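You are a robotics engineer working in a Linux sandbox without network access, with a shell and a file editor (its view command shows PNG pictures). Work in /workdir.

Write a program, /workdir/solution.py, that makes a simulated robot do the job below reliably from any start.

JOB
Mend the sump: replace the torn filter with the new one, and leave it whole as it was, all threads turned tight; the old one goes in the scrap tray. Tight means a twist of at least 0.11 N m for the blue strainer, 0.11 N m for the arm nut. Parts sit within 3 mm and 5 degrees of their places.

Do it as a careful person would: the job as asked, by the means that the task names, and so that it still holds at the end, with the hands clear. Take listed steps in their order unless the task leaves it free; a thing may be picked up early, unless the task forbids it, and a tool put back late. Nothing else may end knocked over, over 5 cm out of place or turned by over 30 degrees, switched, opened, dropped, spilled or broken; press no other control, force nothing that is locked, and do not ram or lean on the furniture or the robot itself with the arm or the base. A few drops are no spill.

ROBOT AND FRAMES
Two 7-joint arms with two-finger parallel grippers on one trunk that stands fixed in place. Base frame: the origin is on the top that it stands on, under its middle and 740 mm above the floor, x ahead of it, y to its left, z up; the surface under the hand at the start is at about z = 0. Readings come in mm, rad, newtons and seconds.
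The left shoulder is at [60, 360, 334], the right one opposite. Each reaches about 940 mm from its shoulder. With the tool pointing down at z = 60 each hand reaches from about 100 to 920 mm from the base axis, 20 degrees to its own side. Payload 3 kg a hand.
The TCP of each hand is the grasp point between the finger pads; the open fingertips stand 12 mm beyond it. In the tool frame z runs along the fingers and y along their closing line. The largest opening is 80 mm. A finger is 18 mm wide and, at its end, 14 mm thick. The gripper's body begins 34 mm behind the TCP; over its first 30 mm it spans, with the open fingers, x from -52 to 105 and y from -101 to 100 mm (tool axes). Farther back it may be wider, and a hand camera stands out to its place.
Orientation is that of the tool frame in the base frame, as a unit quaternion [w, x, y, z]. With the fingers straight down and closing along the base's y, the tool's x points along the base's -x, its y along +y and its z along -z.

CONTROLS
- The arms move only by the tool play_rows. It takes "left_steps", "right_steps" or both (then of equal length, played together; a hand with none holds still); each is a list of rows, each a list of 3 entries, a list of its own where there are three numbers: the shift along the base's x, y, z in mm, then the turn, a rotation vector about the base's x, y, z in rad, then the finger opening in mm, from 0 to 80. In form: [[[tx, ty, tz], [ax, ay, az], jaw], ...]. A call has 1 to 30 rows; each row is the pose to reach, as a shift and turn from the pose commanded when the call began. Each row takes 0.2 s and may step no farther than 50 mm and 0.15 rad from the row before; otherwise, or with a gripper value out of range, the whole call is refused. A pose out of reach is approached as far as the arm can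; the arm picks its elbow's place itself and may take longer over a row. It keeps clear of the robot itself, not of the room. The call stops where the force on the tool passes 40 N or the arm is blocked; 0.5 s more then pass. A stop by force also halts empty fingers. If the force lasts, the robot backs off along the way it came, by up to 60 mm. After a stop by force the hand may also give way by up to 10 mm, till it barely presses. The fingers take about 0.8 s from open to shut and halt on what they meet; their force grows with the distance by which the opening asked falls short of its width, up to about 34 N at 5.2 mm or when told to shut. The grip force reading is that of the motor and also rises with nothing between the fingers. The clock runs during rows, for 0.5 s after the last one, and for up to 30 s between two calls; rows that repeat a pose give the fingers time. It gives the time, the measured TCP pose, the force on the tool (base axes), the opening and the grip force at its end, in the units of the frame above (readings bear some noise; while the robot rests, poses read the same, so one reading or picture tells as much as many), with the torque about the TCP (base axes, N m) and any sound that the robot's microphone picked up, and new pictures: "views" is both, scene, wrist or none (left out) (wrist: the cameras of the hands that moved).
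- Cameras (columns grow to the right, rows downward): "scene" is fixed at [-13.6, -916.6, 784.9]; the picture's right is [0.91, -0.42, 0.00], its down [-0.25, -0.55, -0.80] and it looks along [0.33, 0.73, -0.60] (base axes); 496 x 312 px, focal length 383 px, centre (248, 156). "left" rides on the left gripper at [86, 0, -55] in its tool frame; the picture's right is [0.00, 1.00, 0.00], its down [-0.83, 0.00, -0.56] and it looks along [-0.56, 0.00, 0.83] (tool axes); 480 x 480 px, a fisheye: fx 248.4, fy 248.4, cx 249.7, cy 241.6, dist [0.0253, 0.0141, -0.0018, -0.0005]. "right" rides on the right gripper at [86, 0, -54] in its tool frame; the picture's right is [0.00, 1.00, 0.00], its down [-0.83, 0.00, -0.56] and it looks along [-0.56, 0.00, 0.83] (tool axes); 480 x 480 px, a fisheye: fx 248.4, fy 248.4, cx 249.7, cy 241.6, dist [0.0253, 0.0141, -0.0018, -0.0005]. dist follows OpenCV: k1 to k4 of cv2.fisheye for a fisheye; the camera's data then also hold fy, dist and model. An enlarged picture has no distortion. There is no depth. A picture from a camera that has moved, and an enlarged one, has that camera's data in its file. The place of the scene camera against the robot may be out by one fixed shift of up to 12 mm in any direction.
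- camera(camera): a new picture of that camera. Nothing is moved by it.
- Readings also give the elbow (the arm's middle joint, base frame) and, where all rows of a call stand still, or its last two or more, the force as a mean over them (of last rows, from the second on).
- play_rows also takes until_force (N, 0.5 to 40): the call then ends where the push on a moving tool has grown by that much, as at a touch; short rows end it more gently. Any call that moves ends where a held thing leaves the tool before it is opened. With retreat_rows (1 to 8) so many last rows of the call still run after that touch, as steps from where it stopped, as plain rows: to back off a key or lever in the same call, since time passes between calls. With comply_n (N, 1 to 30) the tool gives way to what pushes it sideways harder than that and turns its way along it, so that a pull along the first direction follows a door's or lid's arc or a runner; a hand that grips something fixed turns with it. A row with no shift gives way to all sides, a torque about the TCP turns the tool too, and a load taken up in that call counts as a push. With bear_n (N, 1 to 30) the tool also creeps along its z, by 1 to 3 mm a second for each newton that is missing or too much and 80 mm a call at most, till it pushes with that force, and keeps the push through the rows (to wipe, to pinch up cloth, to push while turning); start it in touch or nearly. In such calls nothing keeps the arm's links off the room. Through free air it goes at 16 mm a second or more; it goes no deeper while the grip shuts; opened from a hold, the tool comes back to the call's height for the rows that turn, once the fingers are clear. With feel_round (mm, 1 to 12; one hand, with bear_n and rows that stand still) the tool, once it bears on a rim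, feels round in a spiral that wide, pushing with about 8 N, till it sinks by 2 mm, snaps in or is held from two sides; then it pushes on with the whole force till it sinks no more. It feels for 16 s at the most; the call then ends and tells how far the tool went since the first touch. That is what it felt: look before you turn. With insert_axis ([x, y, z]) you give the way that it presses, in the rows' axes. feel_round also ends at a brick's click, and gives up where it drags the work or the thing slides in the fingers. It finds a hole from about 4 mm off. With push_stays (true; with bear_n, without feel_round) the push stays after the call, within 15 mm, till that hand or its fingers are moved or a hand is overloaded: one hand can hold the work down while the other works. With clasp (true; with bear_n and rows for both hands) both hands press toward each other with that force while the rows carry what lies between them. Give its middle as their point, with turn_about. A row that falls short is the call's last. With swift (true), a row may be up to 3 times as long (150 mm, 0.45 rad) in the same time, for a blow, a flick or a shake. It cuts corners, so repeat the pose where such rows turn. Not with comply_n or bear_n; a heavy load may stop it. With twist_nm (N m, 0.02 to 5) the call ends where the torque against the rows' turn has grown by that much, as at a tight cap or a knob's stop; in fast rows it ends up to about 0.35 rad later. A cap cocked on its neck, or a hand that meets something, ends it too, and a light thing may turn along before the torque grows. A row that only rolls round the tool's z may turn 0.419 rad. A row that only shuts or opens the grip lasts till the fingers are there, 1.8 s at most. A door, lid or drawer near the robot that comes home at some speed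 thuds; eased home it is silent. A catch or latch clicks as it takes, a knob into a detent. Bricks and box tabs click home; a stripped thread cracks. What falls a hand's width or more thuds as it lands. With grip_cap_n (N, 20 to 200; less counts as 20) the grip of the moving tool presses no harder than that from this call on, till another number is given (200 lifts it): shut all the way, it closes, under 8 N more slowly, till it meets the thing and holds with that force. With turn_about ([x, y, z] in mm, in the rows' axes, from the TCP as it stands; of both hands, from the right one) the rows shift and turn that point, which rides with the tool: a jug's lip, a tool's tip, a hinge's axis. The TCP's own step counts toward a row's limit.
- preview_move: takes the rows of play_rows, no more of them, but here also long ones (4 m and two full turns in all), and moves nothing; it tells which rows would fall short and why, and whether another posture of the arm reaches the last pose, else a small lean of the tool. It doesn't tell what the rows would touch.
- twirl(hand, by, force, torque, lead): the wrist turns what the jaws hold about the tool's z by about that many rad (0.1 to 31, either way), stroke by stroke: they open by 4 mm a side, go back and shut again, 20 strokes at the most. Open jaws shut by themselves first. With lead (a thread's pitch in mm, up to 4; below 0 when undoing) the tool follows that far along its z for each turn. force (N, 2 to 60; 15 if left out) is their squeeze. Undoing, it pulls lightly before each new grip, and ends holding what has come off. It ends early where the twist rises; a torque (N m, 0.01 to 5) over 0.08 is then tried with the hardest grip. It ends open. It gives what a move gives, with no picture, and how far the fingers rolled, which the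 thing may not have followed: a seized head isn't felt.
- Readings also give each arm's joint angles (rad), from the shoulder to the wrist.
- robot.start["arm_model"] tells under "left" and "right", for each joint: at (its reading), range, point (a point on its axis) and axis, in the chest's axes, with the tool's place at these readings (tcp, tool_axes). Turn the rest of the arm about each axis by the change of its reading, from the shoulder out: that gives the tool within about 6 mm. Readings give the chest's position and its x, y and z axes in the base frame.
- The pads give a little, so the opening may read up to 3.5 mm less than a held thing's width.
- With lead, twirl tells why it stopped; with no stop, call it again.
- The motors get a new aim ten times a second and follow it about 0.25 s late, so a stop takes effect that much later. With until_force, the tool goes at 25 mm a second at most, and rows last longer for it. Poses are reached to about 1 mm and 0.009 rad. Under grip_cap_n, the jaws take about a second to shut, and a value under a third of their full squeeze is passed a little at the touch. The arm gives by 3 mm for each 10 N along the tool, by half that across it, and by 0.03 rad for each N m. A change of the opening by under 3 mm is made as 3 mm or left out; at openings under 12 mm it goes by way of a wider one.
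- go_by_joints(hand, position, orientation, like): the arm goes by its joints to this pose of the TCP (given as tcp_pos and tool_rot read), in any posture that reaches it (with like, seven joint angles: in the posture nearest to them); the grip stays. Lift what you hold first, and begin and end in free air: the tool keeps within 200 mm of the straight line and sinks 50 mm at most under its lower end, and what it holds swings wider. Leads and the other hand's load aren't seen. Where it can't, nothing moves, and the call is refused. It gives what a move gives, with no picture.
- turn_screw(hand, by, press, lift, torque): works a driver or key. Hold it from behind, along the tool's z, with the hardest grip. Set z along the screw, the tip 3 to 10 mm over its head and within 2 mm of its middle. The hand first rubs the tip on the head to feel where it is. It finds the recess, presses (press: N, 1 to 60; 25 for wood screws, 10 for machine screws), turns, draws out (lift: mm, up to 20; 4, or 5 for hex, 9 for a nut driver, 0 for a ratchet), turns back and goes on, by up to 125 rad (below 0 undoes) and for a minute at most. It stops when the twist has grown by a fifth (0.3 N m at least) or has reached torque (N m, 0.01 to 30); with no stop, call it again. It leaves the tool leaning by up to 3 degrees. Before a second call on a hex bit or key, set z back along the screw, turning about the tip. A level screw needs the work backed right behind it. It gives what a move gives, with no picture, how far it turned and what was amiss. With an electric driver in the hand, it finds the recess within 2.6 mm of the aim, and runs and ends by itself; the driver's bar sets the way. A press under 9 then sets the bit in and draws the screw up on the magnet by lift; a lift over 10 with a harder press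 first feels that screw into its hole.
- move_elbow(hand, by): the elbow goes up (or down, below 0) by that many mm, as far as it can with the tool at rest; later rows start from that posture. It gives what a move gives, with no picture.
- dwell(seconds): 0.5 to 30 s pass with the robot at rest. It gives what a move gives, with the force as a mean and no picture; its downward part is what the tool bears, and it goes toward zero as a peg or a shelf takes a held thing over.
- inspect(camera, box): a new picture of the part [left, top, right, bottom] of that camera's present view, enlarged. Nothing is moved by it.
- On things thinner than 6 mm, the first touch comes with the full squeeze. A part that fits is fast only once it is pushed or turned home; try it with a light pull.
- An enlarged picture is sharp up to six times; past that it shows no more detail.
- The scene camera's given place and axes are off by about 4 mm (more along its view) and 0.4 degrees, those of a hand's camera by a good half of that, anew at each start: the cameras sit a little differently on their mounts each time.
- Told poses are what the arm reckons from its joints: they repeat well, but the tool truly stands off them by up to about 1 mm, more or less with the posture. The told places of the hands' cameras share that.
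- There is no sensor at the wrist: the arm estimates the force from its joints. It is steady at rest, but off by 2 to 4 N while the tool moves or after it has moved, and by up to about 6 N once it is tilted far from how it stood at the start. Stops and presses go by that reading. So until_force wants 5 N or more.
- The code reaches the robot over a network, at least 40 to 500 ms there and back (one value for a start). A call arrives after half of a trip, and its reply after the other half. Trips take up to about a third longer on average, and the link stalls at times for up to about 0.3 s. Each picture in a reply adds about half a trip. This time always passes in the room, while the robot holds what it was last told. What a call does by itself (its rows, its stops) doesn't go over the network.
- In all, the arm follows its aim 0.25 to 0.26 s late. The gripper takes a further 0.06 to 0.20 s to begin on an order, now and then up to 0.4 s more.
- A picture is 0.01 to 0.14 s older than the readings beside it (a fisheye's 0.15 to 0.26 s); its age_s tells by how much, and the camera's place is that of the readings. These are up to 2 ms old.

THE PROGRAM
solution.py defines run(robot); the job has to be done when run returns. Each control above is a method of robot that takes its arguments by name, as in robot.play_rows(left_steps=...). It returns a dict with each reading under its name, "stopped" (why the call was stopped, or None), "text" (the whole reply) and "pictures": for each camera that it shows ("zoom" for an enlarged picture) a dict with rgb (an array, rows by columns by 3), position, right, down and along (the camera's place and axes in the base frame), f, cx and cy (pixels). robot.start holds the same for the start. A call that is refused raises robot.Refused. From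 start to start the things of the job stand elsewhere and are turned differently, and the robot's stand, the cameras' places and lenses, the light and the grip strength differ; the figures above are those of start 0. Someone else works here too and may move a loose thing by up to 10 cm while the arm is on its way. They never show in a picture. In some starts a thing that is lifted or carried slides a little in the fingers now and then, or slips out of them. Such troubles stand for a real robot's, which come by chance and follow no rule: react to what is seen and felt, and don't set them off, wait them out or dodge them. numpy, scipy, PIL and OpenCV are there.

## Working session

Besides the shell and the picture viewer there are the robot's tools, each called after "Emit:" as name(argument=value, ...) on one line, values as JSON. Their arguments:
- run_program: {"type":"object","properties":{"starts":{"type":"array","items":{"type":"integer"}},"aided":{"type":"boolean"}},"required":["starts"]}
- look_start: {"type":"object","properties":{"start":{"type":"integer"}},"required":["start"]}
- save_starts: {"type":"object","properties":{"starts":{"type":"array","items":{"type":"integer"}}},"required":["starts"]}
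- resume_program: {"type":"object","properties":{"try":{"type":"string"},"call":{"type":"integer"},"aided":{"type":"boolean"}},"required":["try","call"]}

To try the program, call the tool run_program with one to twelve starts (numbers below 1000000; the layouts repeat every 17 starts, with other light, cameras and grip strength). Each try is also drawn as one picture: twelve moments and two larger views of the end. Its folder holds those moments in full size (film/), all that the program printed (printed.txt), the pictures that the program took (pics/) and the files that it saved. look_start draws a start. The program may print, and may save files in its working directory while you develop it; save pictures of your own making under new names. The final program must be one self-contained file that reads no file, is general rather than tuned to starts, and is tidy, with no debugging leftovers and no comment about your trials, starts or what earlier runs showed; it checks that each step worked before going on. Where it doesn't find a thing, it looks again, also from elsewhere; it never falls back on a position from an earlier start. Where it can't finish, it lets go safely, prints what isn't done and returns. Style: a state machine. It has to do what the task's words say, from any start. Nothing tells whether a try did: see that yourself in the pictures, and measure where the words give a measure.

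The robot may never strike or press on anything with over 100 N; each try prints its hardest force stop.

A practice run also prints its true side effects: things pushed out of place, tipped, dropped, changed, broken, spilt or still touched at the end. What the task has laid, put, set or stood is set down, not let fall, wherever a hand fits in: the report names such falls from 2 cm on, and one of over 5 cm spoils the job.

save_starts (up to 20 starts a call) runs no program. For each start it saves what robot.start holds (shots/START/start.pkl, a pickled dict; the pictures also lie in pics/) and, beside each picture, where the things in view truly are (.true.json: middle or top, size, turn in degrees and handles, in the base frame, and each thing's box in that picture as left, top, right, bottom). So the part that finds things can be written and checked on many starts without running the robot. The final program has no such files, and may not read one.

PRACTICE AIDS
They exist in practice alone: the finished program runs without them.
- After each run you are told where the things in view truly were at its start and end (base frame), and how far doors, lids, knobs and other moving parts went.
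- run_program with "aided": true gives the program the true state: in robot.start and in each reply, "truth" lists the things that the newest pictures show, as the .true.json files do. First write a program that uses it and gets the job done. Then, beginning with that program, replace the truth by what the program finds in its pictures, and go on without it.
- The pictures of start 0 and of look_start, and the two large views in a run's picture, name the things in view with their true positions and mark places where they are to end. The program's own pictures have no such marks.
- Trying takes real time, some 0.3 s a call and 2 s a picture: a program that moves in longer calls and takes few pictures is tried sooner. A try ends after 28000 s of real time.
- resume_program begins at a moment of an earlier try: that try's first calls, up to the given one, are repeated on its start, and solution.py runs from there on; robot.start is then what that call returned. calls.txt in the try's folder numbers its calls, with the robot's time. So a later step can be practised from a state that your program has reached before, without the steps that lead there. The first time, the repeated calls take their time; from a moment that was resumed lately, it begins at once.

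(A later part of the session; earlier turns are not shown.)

```bash
cd /workdir && cat src/d_arm* src/e_bench*
```

```text
# ---------------------------------------------------------------------------------------------
# Moving
# ---------------------------------------------------------------------------------------------

class Trouble(Exception):
    """A step didn't work out; it may be tried again."""


class NoWay(Trouble):
    """A hand can't get to where it is wanted; it hasn't moved."""


HAND_BODY = cloud([block(-28, 28, -101, 101, -100, -34), block(-52, -28, -18, 18, -74, -36),
                   block(66, 106, -18, 18, -76, -35), cylinder(50, -250, -100)], 12)


@lru_cache
def hand_points(opening):
    """Points of the hand in the tool's frame, for clearance tests."""
    return np.r_[HAND_BODY, cloud(finger_solids(opening), 10)]


class Arm:
    """One arm: its readings, the pose it was last told, and what it holds."""

    def __init__(self, robot, side, rest_bearing):
        self.robot, self.side, self.rest_bearing = robot, side, rest_bearing
        self.mirror = 1 if side == "left" else -1
        self.shoulder = np.add(robot.start["arm_model"][side]["point"][0],
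                               robot.start["chest position"])
        self.note(robot.start)
        self.aim, self.jaw = self.tool, 80.0
        self.resting = False                    # out of the other arm's way
        self.mount = np.eye(4)                  # the camera's true place against the told one
        self.white = white_of(robot.start["pictures"][side])
        self.sump = None                        # the sump's pose as this arm measures it
        self.held, self.grip = None, None

    def note(self, reply):
        w, x, y, z = reply[f"{self.side}_tool_rot"]
        self.tool = pose(reply[f"{self.side}_tcp_pos"], Rotation.from_quat([x, y, z, w]).as_rotvec())
        self.opening = reply[f"{self.side}_opening"]
        self.joints = reply[f"{self.side}_joint angles"]

    # -- what is easy for it

    def bearing(self, point):
        """The point's direction from the shoulder in degrees, and its level distance."""
        x, y = point[:2] - self.shoulder[:2]
        return math.degrees(math.atan2(y, x)), math.hypot(x, y)

    def at_bearing(self, degrees, distance, z):
        angle = math.radians(degrees)
        return np.array([self.shoulder[0] + distance * math.cos(angle),
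                         self.shoulder[1] + distance * math.sin(angle), z])

    def aloft(self, bearing):
        """A tool pose high over everything."""
        return tool_pose(self.at_bearing(bearing, 420, 450), bearing)

    def easy_yaw(self, point):
        """The tool's yaw there at which the last joint is in the middle of its range."""
        return self.bearing(point)[0] - 45 * self.mirror

    def roll(self, tool):
        return wrapped(yaw_of(tool) - self.easy_yaw(tool[:3, 3]))

    def strain(self, tool):
        """Zero for an easy pose; one where a joint comes to its end or the other arm is met."""
        along = tool[:3, 2]
        flange = tool[:3, 3] - 207 * along - self.shoulder
        outward = flange * [1, 1, 0]
        outward = outward - (outward @ along) * along
        stretch = np.linalg.norm(flange - 88 * outward / np.linalg.norm(outward))
        across = -2 * self.shoulder[:2] * [0, 1]
        passing = np.clip(across @ flange[:2] / (flange[:2] @ flange[:2]), 0, 1) * flange[:2] - across
        roll, lean = abs(self.roll(tool)), 180 - lean_of(tool)
        return max((265 - stretch) / 85, (stretch - 630) / 75, (roll - 95) / 60,
                   (260 - np.linalg.norm(passing)) / 75, 0.0) + roll / 2000 + lean / 500

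    def is_twisted(self):
        """Whether the elbow has drifted far to one side."""
        return abs(self.joints[2]) > 0.9

    def in_reach(self, poses):
        """Whether the robot itself finds that it can go through these poses."""
        rows = self.rows_for(poses)[::-math.ceil(len(poses) / 30)][::-1]
        return "every row is in reach" in self.robot.preview_move(**{f"{self.side}_steps": rows})["text"]

    # -- rows

    def rows_for(self, poses):
        rows, before = [], np.zeros(3)
        for there in poses:
            turn = turn_of(there @ inverse(self.aim))
            if np.linalg.norm(turn - before) > math.pi:
                turn = turn * (1 - math.tau / np.linalg.norm(turn))
            rows.append([(there[:3, 3] - self.aim[:3, 3]).tolist(), turn.tolist(), float(self.jaw)])
            before = turn
        return rows

    def play(self, poses, **options):
        """Go through these poses, one a row. Returns why the arm stopped early, or None."""
        while poses:
            now, poses = poses[:30], poses[30:]
            reply = self.robot.play_rows(**{f"{self.side}_steps": self.rows_for(now)}, **options)
            self.note(reply)
            stopped = reply["stopped"] or ("out of reach" if "out of reach" in reply["text"] else None)
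            self.aim = self.tool if stopped else now[-1]
            if self.held and (self.is_empty() or "left the tool" in (stopped or "")):
                self.after_slip()
            if stopped:
                return stopped
        return None

    def is_empty(self):
        return self.opening < 0.65 * self.grip.width

    def after_slip(self):
        """Let the thing that slipped come to rest; it is lost unless the fingers have caught it."""
        thing = self.held
        self.note(self.robot.dwell(seconds=2))
        if self.is_empty():
            thing.lose(self.carried(), fell=True)
            self.held = None
        raise Trouble(f"the {thing.name} slipped in the {self.side} hand")

    def between(self, start, end, share, round_base):
        """A pose on the way; the wrist turns the way that its last joint allows."""
        first, last = self.bearing(start[:3, 3]), self.bearing(end[:3, 3])
        swing = self.roll(end) - self.roll(start) + last[0] - first[0]
        point = start[:3, 3] + share * (end[:3, 3] - start[:3, 3])
        if round_base:
            point = self.at_bearing(*np.add(first, share * np.subtract(last, first)), point[2])
        rest = turn_of(flat(0, 0, 0, -swing) @ end @ inverse(start))
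        there = flat(0, 0, 0, share * swing) @ pose(turn=share * rest) @ start
        there[:3, 3] = point
        return there

    def path(self, start, end, step=42.0, round_base=False):
        """The rows from start to end, with a gentle beginning and ending."""
        marks = [self.between(start, end, k / 8, round_base) for k in range(9)]
        count = math.ceil(8 * max(max(np.linalg.norm(b[:3, 3] - a[:3, 3]) / step,
                                      angle_between(a, b) / 8) for a, b in zip(marks, marks[1:])))
        lengths = np.r_[0.5, np.ones(count - 1), 0.5] if count > 1 else np.ones(1)
        return [self.between(start, end, share, round_base)
                for share in np.cumsum(lengths) / lengths.sum()]

    # -- moves

    def follow(self, poses):
        """Move through free air, and come to rest."""
        stopped = self.play(poses + poses[-1:])
        if stopped:
            raise Trouble(f"the {self.side} arm stopped on its way: {stopped}")

    def move(self, target, step=42.0):
        self.follow(self.path(self.aim, target, step))

    def swing(self, bearing):
        """Go from one pose aloft to another by the joints, and end with the elbow up."""
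        target = self.aloft(bearing)
        x, y, z, w = Rotation.from_matrix(target[:3, :3]).as_quat().tolist()
        posture = [-self.mirror * math.radians(bearing), -0.5, 0.0, 2.2, 0.0, 1.4, 0.0]
        reply = self.robot.go_by_joints(hand=self.side, position=target[:3, 3].tolist(),
                                        orientation=[w, x, y, z], like=posture)
        self.note(reply)
        self.aim = self.tool if reply["stopped"] else target
        if reply["stopped"]:
            raise Trouble(f"the {self.side} arm stopped on its way: {reply['stopped']}")

    def settle(self, target):
        """Go to a pose close by, and take out what is left of the level error and the lean."""
        if not np.allclose(self.aim, target, atol=1e-3):
            self.move(target, 20)
        for _ in range(2):
            shift = (target[:3, 3] - self.tool[:3, 3]) * [1, 1, 0]
            turn = turn_of(target @ inverse(self.tool))
            if np.linalg.norm(shift) < 0.65 and np.linalg.norm(turn) < 0.008:
                break
            corrected = pose(turn=0.7 * turn) @ self.aim
            corrected[:3, 3] = self.aim[:3, 3] + 0.6 * shift
            self.follow([corrected])
            self.aim = target

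    def feel(self, height, force=7.0):
        """Go up or down to this height, ever more slowly, but stop at a touch. Returns whether it touched."""
        start, way = self.aim, height - self.aim[2, 3]
        left = np.r_[np.arange(0, min(abs(way) + 0.01, 16), 2), np.arange(16, abs(way), 5)]
        stopped = self.play([lifted(start, way - math.copysign(rest, way)) for rest in left[::-1]],
                            until_force=force)
        if stopped:
            self.aim = lifted(start, self.tool[2, 3] - start[2, 3])
        return stopped is not None

    def spin(self, degrees):
        """Roll the tool briskly about its own axis, anticlockwise from above."""
        start, count = self.aim, math.ceil(abs(degrees) / 22)
        stopped = self.play([start @ flat(0, 0, 0, -degrees * (k + 1) / count) for k in range(count)])
        if stopped:
            raise Trouble(f"the {self.side} wrist stopped turning: {stopped}")

    def screw(self, degrees, axis, pitch, torque):
        """Follow a thread about an upright axis till the torque stops it. Returns the degrees turned."""
        start, count = self.aim, math.ceil(abs(degrees) / 8.4)

        def turned(angle):
            return about(axis, flat(0, 0, pitch * angle / 360, angle)) @ start

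        if self.play([turned(degrees * (k + 1) / count) for k in range(count)], twist_nm=torque):
            measured = degrees / 2 + wrapped(yaw_of(self.tool) - yaw_of(start) - degrees / 2)
            degrees = float(np.clip(measured, *sorted((0, degrees))))
            self.aim = turned(degrees)
        return degrees

    # -- fingers and camera

    def open(self, opening):
        self.held, self.jaw = None, min(opening, 80)
        self.play([self.aim])

    def shut_on(self, thing, grip):
        self.jaw = 0
        self.play([self.aim] * 2)
        if not grip.width - 4 < self.opening < grip.width + 5:
            raise Trouble(f"the fingers didn't get hold of the {thing.name}")
        self.held, self.grip = thing, grip

    def carried(self):
        """The held thing's pose."""
        return self.tool @ self.grip.pose

    def load(self):
        """(shape, pose) of what is held."""
        return [(self.held.shape, self.carried())] if self.held else []

    def body(self):
        """Points of the hand, and of what it holds, in the tool's frame."""
        hand = hand_points(round(max(self.opening, self.jaw)))
        return np.r_[hand, apply(self.grip.pose, self.held.cloud)] if self.held else hand

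    def photograph(self):
        picture = self.robot.camera(camera=self.side)["pictures"][self.side]
        return View(picture, self)


# ---------------------------------------------------------------------------------------------
# The bench: what stands where, where there is room, and how to get there
# ---------------------------------------------------------------------------------------------

CELL = 2.5
GRID = np.stack(np.meshgrid(np.arange(-150, 900, CELL), np.arange(-950, 950, CELL), indexing="ij"), -1)
UNKNOWN_HEIGHT = 285.0      # taken for all that is neither bare table nor a thing of the job
LOOSE_HEIGHT = 58.0         # a loose thing may have been moved to anywhere
CLEARANCE = 15.0
CEILING = 520.0
MIDDLE = np.array([400.0, 0.0, 0.0])


def cells(points):
    index = np.round((points[..., :2] - GRID[0, 0]) / CELL).astype(int)
    return tuple(np.clip(index[..., k], 0, GRID.shape[k] - 1) for k in (0, 1))


def widened(image, margin):
    size = 2 * round(margin / CELL) + 1
    return cv2.dilate(image.astype(np.float32), cv2.getStructuringElement(cv2.MORPH_ELLIPSE, (size, size)))


def disc(centre, radius):
    return np.linalg.norm(GRID - centre[:2], axis=-1) < radius


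def relief(placed):
    """How high these (shape, pose) pairs stand on each cell."""
    heights = np.zeros(GRID.shape[:2], np.float32)
    solids = [apply(where, solid.corners) for shape, where in placed for solid in shape.solids]
    for corners in sorted(solids, key=lambda corners: corners[:, 2].max()):
        outline = cv2.convexHull(np.c_[cells(corners)[::-1]].astype(np.int32))
        cv2.fillConvexPoly(heights, outline, corners[:, 2].max())
    return heights


@dataclass
class Stance:
    """An arm's way of holding a thing at some place, and how awkward it is."""
    arm: Arm
    grip: Grip
    tool: np.ndarray = None
    cost: float = math.inf


class Bench:
    def __init__(self, things, arms):
        self.things = things
        self.bare = np.zeros(GRID.shape[:2], bool)
        self.columns = np.any([disc(np.zeros(2), 85)] + [disc(arm.shoulder, 90) for arm in arms], axis=0)
        self.barred = []        # (arm, tool pose) that the robot has found out of its reach

    def placed(self, *without):
        """(shape, pose) of all other things whose place is known."""
        return [(thing.shape, thing.pose) for thing in self.things.values()
                if thing.pose is not None and thing not in without]

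    def in_sump(self):
        return [thing for thing in self.things.values() if thing.seated or thing.name == "sump"]

    def loose(self):
        return [thing for thing in self.things.values()
                if thing.pose is not None and thing not in self.in_sump()]

    def note_table(self, view):
        """Mark the table that this view shows to be bare."""
        green = cv2.erode(view.colours["green"] * view.usable, np.ones((3, 3)))
        pixels = view.project(np.dstack([GRID, np.zeros(GRID.shape[:2])]))
        self.bare |= (view.read(green, pixels) > 0.99) & disc(view.eye, 2.2 * view.eye[2])

    def is_table(self, point, radius):
        return self.bare[disc(point, radius)].any()

    def heights(self, *without, margin=4):
        """How high things stand on each cell, with a margin round them."""
        known = widened(relief(self.placed()), 20) > 0
        self.bare |= known
        unknown = cv2.morphologyEx((~self.bare).astype(np.float32), cv2.MORPH_OPEN, np.ones((9, 9)))
        return np.maximum(widened(unknown, 15) * ~known * UNKNOWN_HEIGHT,
                          widened(relief(self.placed(*without)), margin))

    def headroom(self, points, heights):
        """How far the nearest of these points is above what stands under it."""
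        under = cells(points)
        return -math.inf if self.columns[under].any() else (points[:, 2] - heights[under]).min()

    def is_barred(self, arm, tool):
        return any(arm is who and gap(tool, there) < 40 and angle_between(tool, there) < 17
                   for who, there in self.barred)

    def stance(self, arm, thing, grip, where, heights, in_sump=False):
        """The arm's easiest tool pose that holds the thing at where with this grip."""
        tool, yaws = where @ inverse(grip.pose), [0]
        if in_sump and not grip.for_sump:
            return Stance(arm, grip)
        if in_sump and thing.seat_yaws:
            yaws = thing.seat_yaws[:1]
        elif thing.spins(where):
            easy = (arm.easy_yaw(where[:3, 3]) - yaw_of(tool)) * np.sign(where[2, 2])
            yaws = easy + np.arange(-120, 121, 15)
        tools = [where @ flat(0, 0, 0, yaw) @ inverse(grip.pose) for yaw in yaws]
        costs = [max(arm.strain(tool), arm.strain(lifted(tool, 100))) for tool in tools]
        hand = hand_points(grip.opening)
        for k in np.argsort(costs):
            if (costs[k] < 1.1 and self.headroom(apply(tools[k], hand), heights) > 1
                    and not self.is_barred(arm, tools[k])):
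                return Stance(arm, grip, tools[k], costs[k])
        return Stance(arm, grip)

    def spot(self, thing, rest, stances, near, kept_free=()):
        """A free place on the table for the thing to rest so, at which all these arms can hold it."""
        heights = widened(self.heights(thing), 12)
        taken = (heights > 0) | (widened(self.columns, 40) > 0)
        for centre in kept_free:
            taken |= disc(centre, 45)
        room = ndimage.distance_transform_edt(~taken) * CELL
        points = GRID[::8, ::8][room[::8, ::8] > 25]
        points = points[[all(180 < s.arm.bearing(point)[1] < 800 for s in stances) for point in points]]
        cramped = np.maximum(130 - ndimage.distance_transform_edt(~self.columns)[cells(points)] * CELL, 0)
        distant = np.linalg.norm(points - near[:2], axis=1)
        options = []
        for yaw in (0,) if thing.spins(rest) else range(0, 360, 15):
            footprint = apply(flat(0, 0, 0, yaw) @ rest, thing.cloud)[:, :2]
            margins = room[cells(points[:, None] + footprint)].min(1)
            costs = distant / 2500 + cramped / 300 + np.maximum(48 - margins, 0) / 100
            options += [(cost, *point, yaw) for cost, point, margin in zip(costs, points, margins)
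                        if margin > 12]
        best, best_cost = None, 1.3
        for cost, x, y, yaw in sorted(options):
            if cost >= best_cost - 0.1:
                break
            where = flat(x, y, 0, yaw) @ rest
            cost += sum(self.stance(s.arm, thing, s.grip, where, heights).cost for s in stances)
            if cost < best_cost:
                best, best_cost = where, cost
        if best is None:
            raise Trouble(f"there is no room for the {thing.name}")
        return best

    def routes(self, arm, target):
        """Ways over all things to target, or to as little above it as is clear; the best first."""
        heights, body = np.maximum(self.heights(margin=14), LOOSE_HEIGHT), arm.body()

        def clear_height(tool):
            return tool[2, 3] + CLEARANCE - self.headroom(apply(tool, body), heights)

        def inward(tool):
            way = (MIDDLE - tool[:3, 3]) * [1, 1, 0]
            return pose(way * min(1, 130 / (np.linalg.norm(way) + 1e-6))) @ tool

        def raised(tool, level):
            return lifted(tool, max(level - tool[2, 3], 0))

        def legs(stops, step, round_base):
            """Rows through the stops, with a halt at each, so that no corner is cut."""
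            return [tool for a, b in zip(stops, stops[1:]) if not np.allclose(a, b, atol=1e-3)
                    for tool in arm.path(a, b, step, round_base) + [b]]

        start, routes = arm.aim, []
        end = raised(target, min(clear_height(target), CEILING))
        for stops in ([start, end], [start, inward(end), end], [start, inward(start), end],
                      [start, inward(start), inward(end), end]):
            for round_base in (False, True):
                needs = [(clear_height(tool), tool[2, 3]) for tool in legs(stops, 14, round_base)]
                level = max([clear for clear, z in needs if clear > z + 1], default=0.0)
                if level < CEILING:
                    way = legs([start, *(raised(stop, level) for stop in stops), end], 42, round_base)
                    routes.append((len(way) + 60 * max(map(arm.strain, way + [end])), way or [end]))
        return [way for _, way in sorted(routes, key=lambda route: route[0])]
```

```bash
cd /workdir && cat src/f_scout* src/g_fitter*
```

```text
# ---------------------------------------------------------------------------------------------
# Getting about and finding things
# ---------------------------------------------------------------------------------------------

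def quality_needed(distance):
    """How well a fit must do to be taken for a thing, this far from where the thing is expected."""
    return 0.9 if distance < 6 else 1.28 if distance < 130 else 1.42


class Scout:
    def __init__(self, robot):
        self.robot = robot
        self.things = make_things()
        self.sump, self.tray = self.things["sump"], self.things["scrap tray"]
        self.arms = [Arm(robot, "right", -115), Arm(robot, "left", 30)]
        self.bench = Bench(self.things, self.arms)

    # -- getting about

    def go(self, arm, target, then=None):
        """Take the tool to target or to just above it, from where it must be able to go on to then."""
        for way in self.bench.routes(arm, target)[:4]:
            if arm.in_reach(way + ([] if then is None else arm.path(way[-1], then))):
                arm.follow(way)
                return
        self.bench.barred.append((arm, target if then is None else then))
        raise NoWay(f"there is no clear way for the {arm.side} hand")

    def straighten(self, arm):
        """Bring the hand aloft in front of its shoulder, with the elbow up."""
        if not arm.resting:
            self.go(arm, arm.aloft(0))
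        if arm.is_twisted():
            self.bench.barred = [entry for entry in self.bench.barred if entry[0] is not arm]
        if arm.resting or arm.is_twisted():
            arm.resting = False
            arm.swing(0)

    def retire(self, arm):
        if not arm.resting:
            self.straighten(arm)
            arm.swing(arm.rest_bearing)
            arm.resting = True

    def travel(self, arm, target, then=None):
        """Like go, with the other arm out of the way."""
        for other in self.arms:
            if other is not arm:
                self.retire(other)
        if arm.resting or (arm.is_twisted() and not arm.held and gap(arm.aim, target) > 60):
            self.straighten(arm)
        self.go(arm, target, then)

    def visit(self, arm, tool):
        """Take the empty hand to a viewpoint. Returns whether there is a way to it."""
        if self.bench.is_barred(arm, tool):
            return False
        try:
            self.travel(arm, tool)
        except NoWay:
            return False
        return True

    def viewpoint(self, arm, point, roll, z):
        """A tool pose over the point, or as near to it as is easy for the arm."""
        bearing, distance = arm.bearing(point)
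        point = arm.at_bearing(bearing, np.clip(distance, 350, 660), z)
        return tool_pose(point, arm.easy_yaw(point) + roll * arm.mirror)

    def lookouts(self, arm):
        """High poses from which the hand's camera overlooks the table."""
        places = ((0, 360, 0), (-50, 430, -90), (-25, 520, -180), (35, 420, 35), (-65, 520, -65))
        return [tool_pose(arm.at_bearing(arm.mirror * bearing, distance, 380), arm.mirror * yaw)
                for bearing, distance, yaw in places]

    def handiest(self, point):
        """The arm that looks at this point most easily; one that is out already goes first."""
        def cost(arm):
            tool = self.viewpoint(arm, point, 0, 230)
            return arm.strain(tool) + np.linalg.norm(tool[:2, 3] - point[:2]) / 100 + 0.5 * arm.resting

        return min(self.arms, key=cost)

    # -- the sump

    def sump_with_parts(self, *without):
        parts = [thing for thing in self.bench.in_sump() if thing not in (self.sump, *without)]
        return joined([(self.sump.shape, np.eye(4))] + [(part.shape, part.in_sump()) for part in parts])

    def note_sump(self, where):
        self.sump.pose = where
        for thing in self.things.values():
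            if thing.seated:
                thing.pose = where @ thing.in_sump()

    def fit_sump(self, views, start, load=(), **options):
        """Fit the sump with the parts that are fast in it; the spray arm is free to turn."""
        spray_arm = self.things["spray arm"]
        fixed = [thing for thing in self.bench.in_sump() if thing is not spray_arm]
        others = self.bench.placed(*fixed) + list(load)
        return fit_edges(views, self.sump_with_parts(spray_arm), start, others, **options)

    def measure_sump(self, arm):
        """Look at the sump from all round, to learn its pose and how this arm's camera sits."""
        views, fits, guess = [], [], self.sump.pose
        for roll in (90, 30, -30, -90):
            self.travel(arm, self.viewpoint(arm, guess[:3, 3], roll, 230))
            views.append(arm.photograph())
        for start in (guess, guess @ flat(0, 0, 0, 180)):
            self.note_sump(start)
            fits.append(self.fit_sump(views, start, mount=arm.mount, reaches=FROM_AFAR))
        where, share, mount = max(fits, key=lambda fit: fit[1])
        if share < 0.68:
            self.sump.pose = None
            raise Trouble("the sump doesn't look as it should")
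        arm.sump, arm.mount = where, mount
        self.note_sump(where)
        for view in views:
            view.remount(mount)
            self.study(view, arm)

    # -- loose things

    def in_tray(self, where, thing):
        if self.tray.pose is None:
            return False
        x, y, _ = apply(inverse(self.tray.pose) @ where, thing.middle)
        return abs(x) < 60 and abs(y) < 50

    def locate(self, view, thing, near, span, load=(), any_way_up=False):
        """Search the table within span of near for the thing. Returns whether it was found."""
        before = thing.last if thing.pose is None else thing.pose
        search = Search([view], thing, self.bench.placed(thing) + list(load), self.tray.shape)
        rests = thing.rests if any_way_up or thing.fell else [thing.rest_near(before)]
        fits = [fit for rest in rests for fit in search.on_table(near, span, rest)]
        if thing.pose is not None:
            fits += [search.judge(thing.pose), search.judge(thing.pose, reaches=FROM_AFAR)]
        found = []
        for quality, where in fits:
            distance = math.inf if before is None else gap(where, before)
            if thing.fell:
                distance = max(distance, 10)
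            elif before is not None and abs(lean_of(where) - lean_of(before)) > 20:
                quality, distance = quality - 0.15, max(distance, 10)
            if quality > quality_needed(distance) and self.bench.is_table(where[:3, 3], thing.radius + 15):
                turned = 0 if before is None else angle_between(thing.motion(before, where), np.eye(4))
                found.append((quality - turned / 3600, where))
        if found:
            where = max(found, key=lambda fit: fit[0])[1]
            level = TRAY_FLOOR * (thing is not self.tray and self.in_tray(where, thing))
            thing.pose = lifted(where, level - thing.shape.bottom(where))
        return bool(found)

    def is_in_seat(self, view, thing):
        """Whether the view shows the thing in its seat, or as far up its thread as it is thought to be."""
        start = self.sump.pose @ thing.in_sump()
        where, share, _ = fit_edges([view], thing.shape, start, self.bench.placed(thing), reaches=(5, 4, 3, 2.5))
        return share > 0.55 and gap(where, start) < 3

    def study(self, view, arm):
        """Note what the view shows of bare table, of missing things and of things that were moved."""
        self.bench.note_table(view)
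        if self.sump.pose is None:
            whole = Thing("whole sump", self.sump_with_parts(), "any")
            if self.locate(view, whole, view.eye, 600):
                self.note_sump(whole.pose)
        for thing in list(self.things.values())[::-1]:
            if thing is self.sump or thing is arm.held or thing.seated:
                continue
            if thing.pose is not None:
                if is_gone(view, thing, view.hidden_by(self.bench.placed(thing) + arm.load())):
                    self.locate(view, thing, thing.pose[:3, 3], 130, arm.load())
            elif thing.last is None or not self.locate(view, thing, thing.last[:3, 3], 250, arm.load()):
                self.locate(view, thing, view.eye, 600, arm.load())

    def look(self, arm):
        view = arm.photograph()
        self.study(view, arm)
        return view

    def find(self, thing):
        """Look for the thing from over where it was last, then from high over the whole table."""
        places = [(arm, lookout) for arm in self.arms for lookout in self.lookouts(arm)]
        if thing.last is not None:
            point = thing.last[:3, 3]
            arm = self.handiest(point)
            places = [(arm, self.viewpoint(arm, point, roll, 250)) for roll in (0, 90, -90)] + places
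        for arm, tool in places:
            if not self.visit(arm, tool):
                continue
            view = self.look(arm)
            if thing.pose is None and thing.fell and gap(thing.last, self.sump.pose) < 200:
                thing.undone = thing.thread
                thing.seated = self.is_in_seat(view, thing)
                self.note_sump(self.sump.pose)
            if thing.pose is not None:
                return
        raise Trouble(f"the {thing.name} is nowhere to be seen")

    def sight(self, arm, thing):
        """Find a loose thing anew from close by; it may have been moved."""
        view = self.look(arm)
        if not self.locate(view, thing, thing.pose[:3, 3], 160, arm.load(), any_way_up=True):
            thing.lose(thing.pose, fell=bool(thing.leans))
            raise Trouble(f"the {thing.name} isn't where it was")
        thing.fell = False


# ---------------------------------------------------------------------------------------------
# Taking, screwing and putting
# ---------------------------------------------------------------------------------------------

HAND_OVER = 0.45            # what setting a thing down for a better stance costs
STOP_TWIST = 0.35           # N m; the wrist's own friction may pass for this much
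MORE_TWIST = 0.15           # N m; what has to come on top of it at a true stop
PROBES = [(radius * math.cos(angle), radius * math.sin(angle))      # offsets tried at a seat's rim
          for radius, count in ((0, 2), (1.6, 6), (3.2, 8))
          for angle in np.linspace(0, math.tau, count, endpoint=False)]


def most_upright(thing, grip):
    """The thing as upright as it can be set on the table from this grip."""
    tilts = np.arange(-55, 36)
    ups = -np.c_[np.sin(np.radians(tilts)), np.zeros(len(tilts)), np.cos(np.radians(tilts))]
    clear = ((hand_points(grip.opening) @ ups.T).min(0)
             > (apply(grip.pose, thing.shape.corners) @ ups.T).min(0) + 1.2)
    uprightness = ups @ grip.pose[:3, 2]
    tilt = tilts[np.argmax((abs(uprightness) if thing.reversible else uprightness) + 10 * clear)]
    return thing.resting(tool_pose((0, 0, 0), 0, tilt) @ grip.pose)


class Fitter(Scout):
    def __init__(self, robot):
        super().__init__(robot)
        self.kept_free = []     # a place for handing things over

    # -- taking

    def stances(self, thing, where, grips, in_sump):
        """For each arm and each of the grips, the best stance at where."""
        heights = self.bench.heights(thing, *(self.bench.in_sump() if in_sump else ()))
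        return [self.bench.stance(arm, thing, grip, where, heights, in_sump)
                for arm in self.arms for grip in grips]

    def plan(self, thing, goal, in_sump):
        """The stance in which to take the thing, and the one for its goal if it must change hands."""
        grips = thing.grips_now()
        takes = self.stances(thing, thing.pose, grips, thing.seated)
        for take in takes:
            take.cost += 0.3 * (not take.grip.for_sump) + thing.tipped(most_upright(thing, take.grip)) / 50
        gives = takes if goal is None else self.stances(thing, goal, grips, in_sump)
        if not all(any(stance.tool is not None for stance in options) for options in (takes, gives)):
            raise Trouble(f"no hand can get at the {thing.name} or its place")
        take, give = min(zip(takes, gives), key=lambda pair: pair[0].cost + pair[1].cost)
        best_take, best_give = (min(options, key=lambda s: s.cost) for options in (takes, gives))
        if take.cost + give.cost > best_take.cost + best_give.cost + HAND_OVER:
            return best_take, best_give
        return take, None

    def approach(self, thing, goal, in_sump):
        """Bring an open hand over the thing. Returns the plan for it."""
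        for _ in range(4):
            take, give = self.plan(thing, goal, in_sump)
            arm, planned = take.arm, thing.pose
            arm.jaw = take.grip.opening
            if thing.seated:
                take.tool = arm.sump @ inverse(self.sump.pose) @ take.tool
                self.travel(arm, lifted(take.tool, 45), take.tool)
                return take, give
            for height in (110, 40):
                self.travel(arm, lifted(take.tool, height), take.tool)
                self.sight(arm, thing)
                tool = thing.motion(planned, thing.pose) @ take.tool
                if gap(tool, take.tool) > 12 or angle_between(tool, take.tool) > 10:
                    break
            else:
                take.tool = tool
                return take, give
        raise Trouble(f"the {thing.name} doesn't stay where it was seen")

    def grasp(self, thing, take):
        """Come down round the thing and shut the fingers on it."""
        arm, z = take.arm, take.tool[2, 3]
        arm.settle(lifted(take.tool, min(thing.shape.top(thing.pose) + 21, arm.aim[2, 3]) - z))
        if arm.feel(z) and arm.tool[2, 3] > z + 2.5:
            raise Trouble(f"the fingers met something on their way down to the {thing.name}")
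        arm.shut_on(thing, take.grip)
        if not thing.seated:
            where, share = seen_in_hand(arm.photograph(), arm)
            if share < 0.35 or gap(where, arm.carried()) > 8:
                raise Trouble(f"the {thing.name} isn't between the fingers as it should be")

    def lift_out(self, arm):
        """Draw the held thing straight up, clear of what it stood in."""
        thing, z = arm.held, arm.aim[2, 3]
        rise = 12.0
        if thing.seated:
            rise = np.clip(self.sump.shape.top(self.sump.pose) + 8 - thing.pose[2, 3], 12, thing.entry + 40)
        if arm.feel(z + rise, force=20):
            arm.feel(z)
            raise Trouble(f"the {thing.name} doesn't come free")
        thing.lose(thing.pose)

    def fetch(self, thing, goal=None, in_sump=False):
        """Get the thing into a hand that can take it to goal; returns that arm."""
        for _ in range(3):
            take, give = self.approach(thing, goal, in_sump)
            arm = take.arm
            self.grasp(thing, take)
            if thing.seated and thing.pitch:
                self.unscrew(arm)
            self.lift_out(arm)
            if give is None:
                return arm
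            self.set_down(arm, self.bench.spot(thing, thing.rests[0], [take, give], arm.aim[:3, 3]))
        raise Trouble(f"the {thing.name} can't be handed over")

    # -- holding

    def check_grip(self, arm):
        """See how the held thing sits in the fingers; it may have slid. Returns the view."""
        view, thing, before = self.look(arm), arm.held, arm.carried()
        where, share = seen_in_hand(view, arm)
        shift, turned = apply(where, thing.middle) - apply(before, thing.middle), angle_between(where, before)
        if share > 0.4:
            arm.grip = replace(arm.grip, pose=inverse(arm.tool) @ (where if turned > 3 else pose(shift) @ before))
            if turned > 7 or np.linalg.norm(shift) > 8:
                raise Trouble(f"the {thing.name} has slid in the fingers")
        return view

    def withdraw(self, arm):
        """Open the fingers and draw them up clear of what they held."""
        if arm.opening > 3:
            arm.open(max(arm.jaw, arm.opening + 14))
        if arm.feel(arm.aim[2, 3] + 32, force=12):
            raise Trouble(f"the {arm.side} hand caught on something")

    # -- threads

    def stroke_yaws(self, arm, thing):
        """The tool's yaws between which it can turn the thing in the sump."""
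        if thing.seat_yaws:
            return [yaw_of(arm.sump) + yaw for yaw in thing.seat_yaws]
        easy = arm.easy_yaw(apply(arm.sump, thing.seat[:3, 3]))
        return easy - 90, easy + 90

    def stroke_to(self, arm, end):
        """The turn in degrees from the tool's yaw to the first (0) or last (1) yaw of a stroke."""
        yaws = self.stroke_yaws(arm, arm.held)
        return yaws[end] - np.mean(yaws) - wrapped(yaw_of(arm.aim) - np.mean(yaws))

    def new_grip(self, arm, end):
        """Let go of a threaded part, turn to one end of the stroke and take it again."""
        thing, turn = arm.held, self.stroke_to(arm, end)
        grip = thing.grips[0]
        self.note_sump(self.sump.pose)
        arm.open(grip.width + 12)
        arm.spin(turn)
        arm.move(tool_pose((arm.sump @ thing.in_sump() @ inverse(grip.pose))[:3, 3], yaw_of(arm.aim)))
        arm.shut_on(thing, grip)

    def on_thread(self, arm):
        """Whether the held part withstands a light pull."""
        start = arm.aim
        if not arm.feel(start[2, 3] + 8, force=9):
            return False
        arm.move(start)
        return True

    def unscrew(self, arm):
        """Turn the held part back stroke by stroke, till it comes free."""
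        thing = arm.held
        thing.fitted = False
        for _ in range(8 + 3 * round(thing.thread / thing.pitch)):
            stroke = self.stroke_to(arm, 1)
            arm.spin(stroke)
            thing.undone = min(thing.undone + thing.pitch * stroke / 360, thing.thread)
            if not self.on_thread(arm):
                return
            self.new_grip(arm, 0)
        raise Trouble(f"the {thing.name} doesn't come off its thread")

    def screw_in(self, arm):
        """Turn the held part down its thread till it stops, or till the full grip slips on it."""
        thing, left = arm.held, arm.held.thread
        axis = apply(arm.sump, thing.seat[:3, 3])
        for _ in range(10 + 3 * round(thing.thread / thing.pitch)):
            stroke = self.stroke_to(arm, 0)
            turned = arm.screw(stroke, axis, thing.pitch, STOP_TWIST)
            left += thing.pitch * turned / 360
            thing.undone = max(left, 0.0)
            if not thing.seated and not self.on_thread(arm):
                thing.fell = True
                raise Trouble(f"the {thing.name} didn't take its thread")
            thing.seated = True
            self.note_sump(self.sump.pose)
            stopped = left < thing.pitch and turned - stroke > 15 and arm.screw(-15, axis, 0, MORE_TWIST) > -9
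            if stopped or left < -1.5 * thing.pitch:
                thing.undone = 0.0
                return
            self.new_grip(arm, 1)
        raise Trouble(f"the {thing.name} jams on its thread")

    # -- putting

    def set_down(self, arm, where):
        """Set the held thing on the table or in the tray, and see how it has come to rest."""
        thing, level = arm.held, arm.held.shape.bottom(where)
        tool = self.bench.stance(arm, thing, arm.grip, where, self.bench.heights()).tool
        if tool is None:
            raise Trouble(f"the {arm.side} hand can't get the {thing.name} to its place")
        self.travel(arm, tool, tool)
        self.check_grip(arm)
        z = arm.tool[2, 3] + level - thing.shape.bottom(arm.carried())
        if self.bench.headroom(apply(lifted(tool, z - tool[2, 3]), arm.body()), self.bench.heights()) < -5:
            raise Trouble(f"the place for the {thing.name} is no longer free")
        if not arm.feel(z - 20) or arm.tool[2, 3] > z + 10:
            self.bench.bare[disc(where[:3, 3], 40)] = False
            raise Trouble(f"the {thing.name} didn't come to stand")
        self.note_rest(thing, arm.carried(), level)
        arm.open(arm.grip.width + 12)
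        room = apply(arm.tool, arm.body())[:, 2].min() - level
        arm.feel(arm.aim[2, 3] - np.clip(room, 1, 4), force=5)      # strips off what clings to a pad
        self.withdraw(arm)
        self.travel(arm, lifted(tool, 60))
        self.sight(arm, thing)

    def note_rest(self, thing, where, level):
        """The thing is let go at where; it will settle upright unless it leans far."""
        thing.fell = lean_of(where) > 10
        x, y, _ = apply(where, thing.middle)
        thing.pose = where if thing.fell else flat(x, y, level, yaw_of(where))

    def put_aside(self, arm):
        """Set the held thing on a free spot, as upright as the grip allows."""
        rest = most_upright(arm.held, arm.grip)
        near = arm.aim[:3, 3] if arm.held.tipped(rest) < 14 else MIDDLE
        self.set_down(arm, self.bench.spot(arm.held, rest, [Stance(arm, arm.grip)], near, self.kept_free))

    def line_up(self, arm, place):
        """The tool pose that puts the held part at this place in the sump, by one picture of both."""
        view = self.check_grip(arm)
        sump, share, _ = self.fit_sump([view], arm.sump, arm.load(), freedom=NEARLY_LEVEL, reaches=(4, 3, 2.5))
        error = (apply(sump, place[:3, 3] + [0, 0, arm.held.entry]) - apply(arm.sump, place[:3, 3])) * [1, 1, 0]
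        if share < 0.4 or np.linalg.norm(error) > 4:
            error = np.zeros(3)
        return pose(error) @ arm.sump @ place @ inverse(arm.grip.pose)

    def insert(self, arm):
        """Lower the held part into its seat, or on to the start of its thread."""
        thing = arm.held
        yaw = thing.seat_yaws[0] if thing.seat_yaws else 0
        if thing.pitch:
            yaw = self.stroke_yaws(arm, thing)[1] - yaw_of(arm.sump)
        place, entry = lifted(thing.seat @ flat(0, 0, 0, yaw), thing.thread), thing.entry - thing.thread
        tool = arm.sump @ place @ inverse(arm.grip.pose)
        self.travel(arm, tool, tool)
        for x, y in PROBES:
            if x == y == 0:
                tool = self.line_up(arm, place)
            z = tool[2, 3]
            if arm.aim[2, 3] > z + entry + 12:
                arm.move(lifted(tool, arm.aim[2, 3] - z))
                if arm.feel(z + entry + 5):
                    break
            arm.settle(pose((x, y, entry + 5)) @ tool)
            if arm.feel(z - 7) and abs(arm.tool[2, 3] - z) < 3:
                thing.undone = thing.thread
                return
            if arm.feel(z + entry + 5, force=15):
                break
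        raise Trouble(f"the {thing.name} doesn't go into its seat")
```

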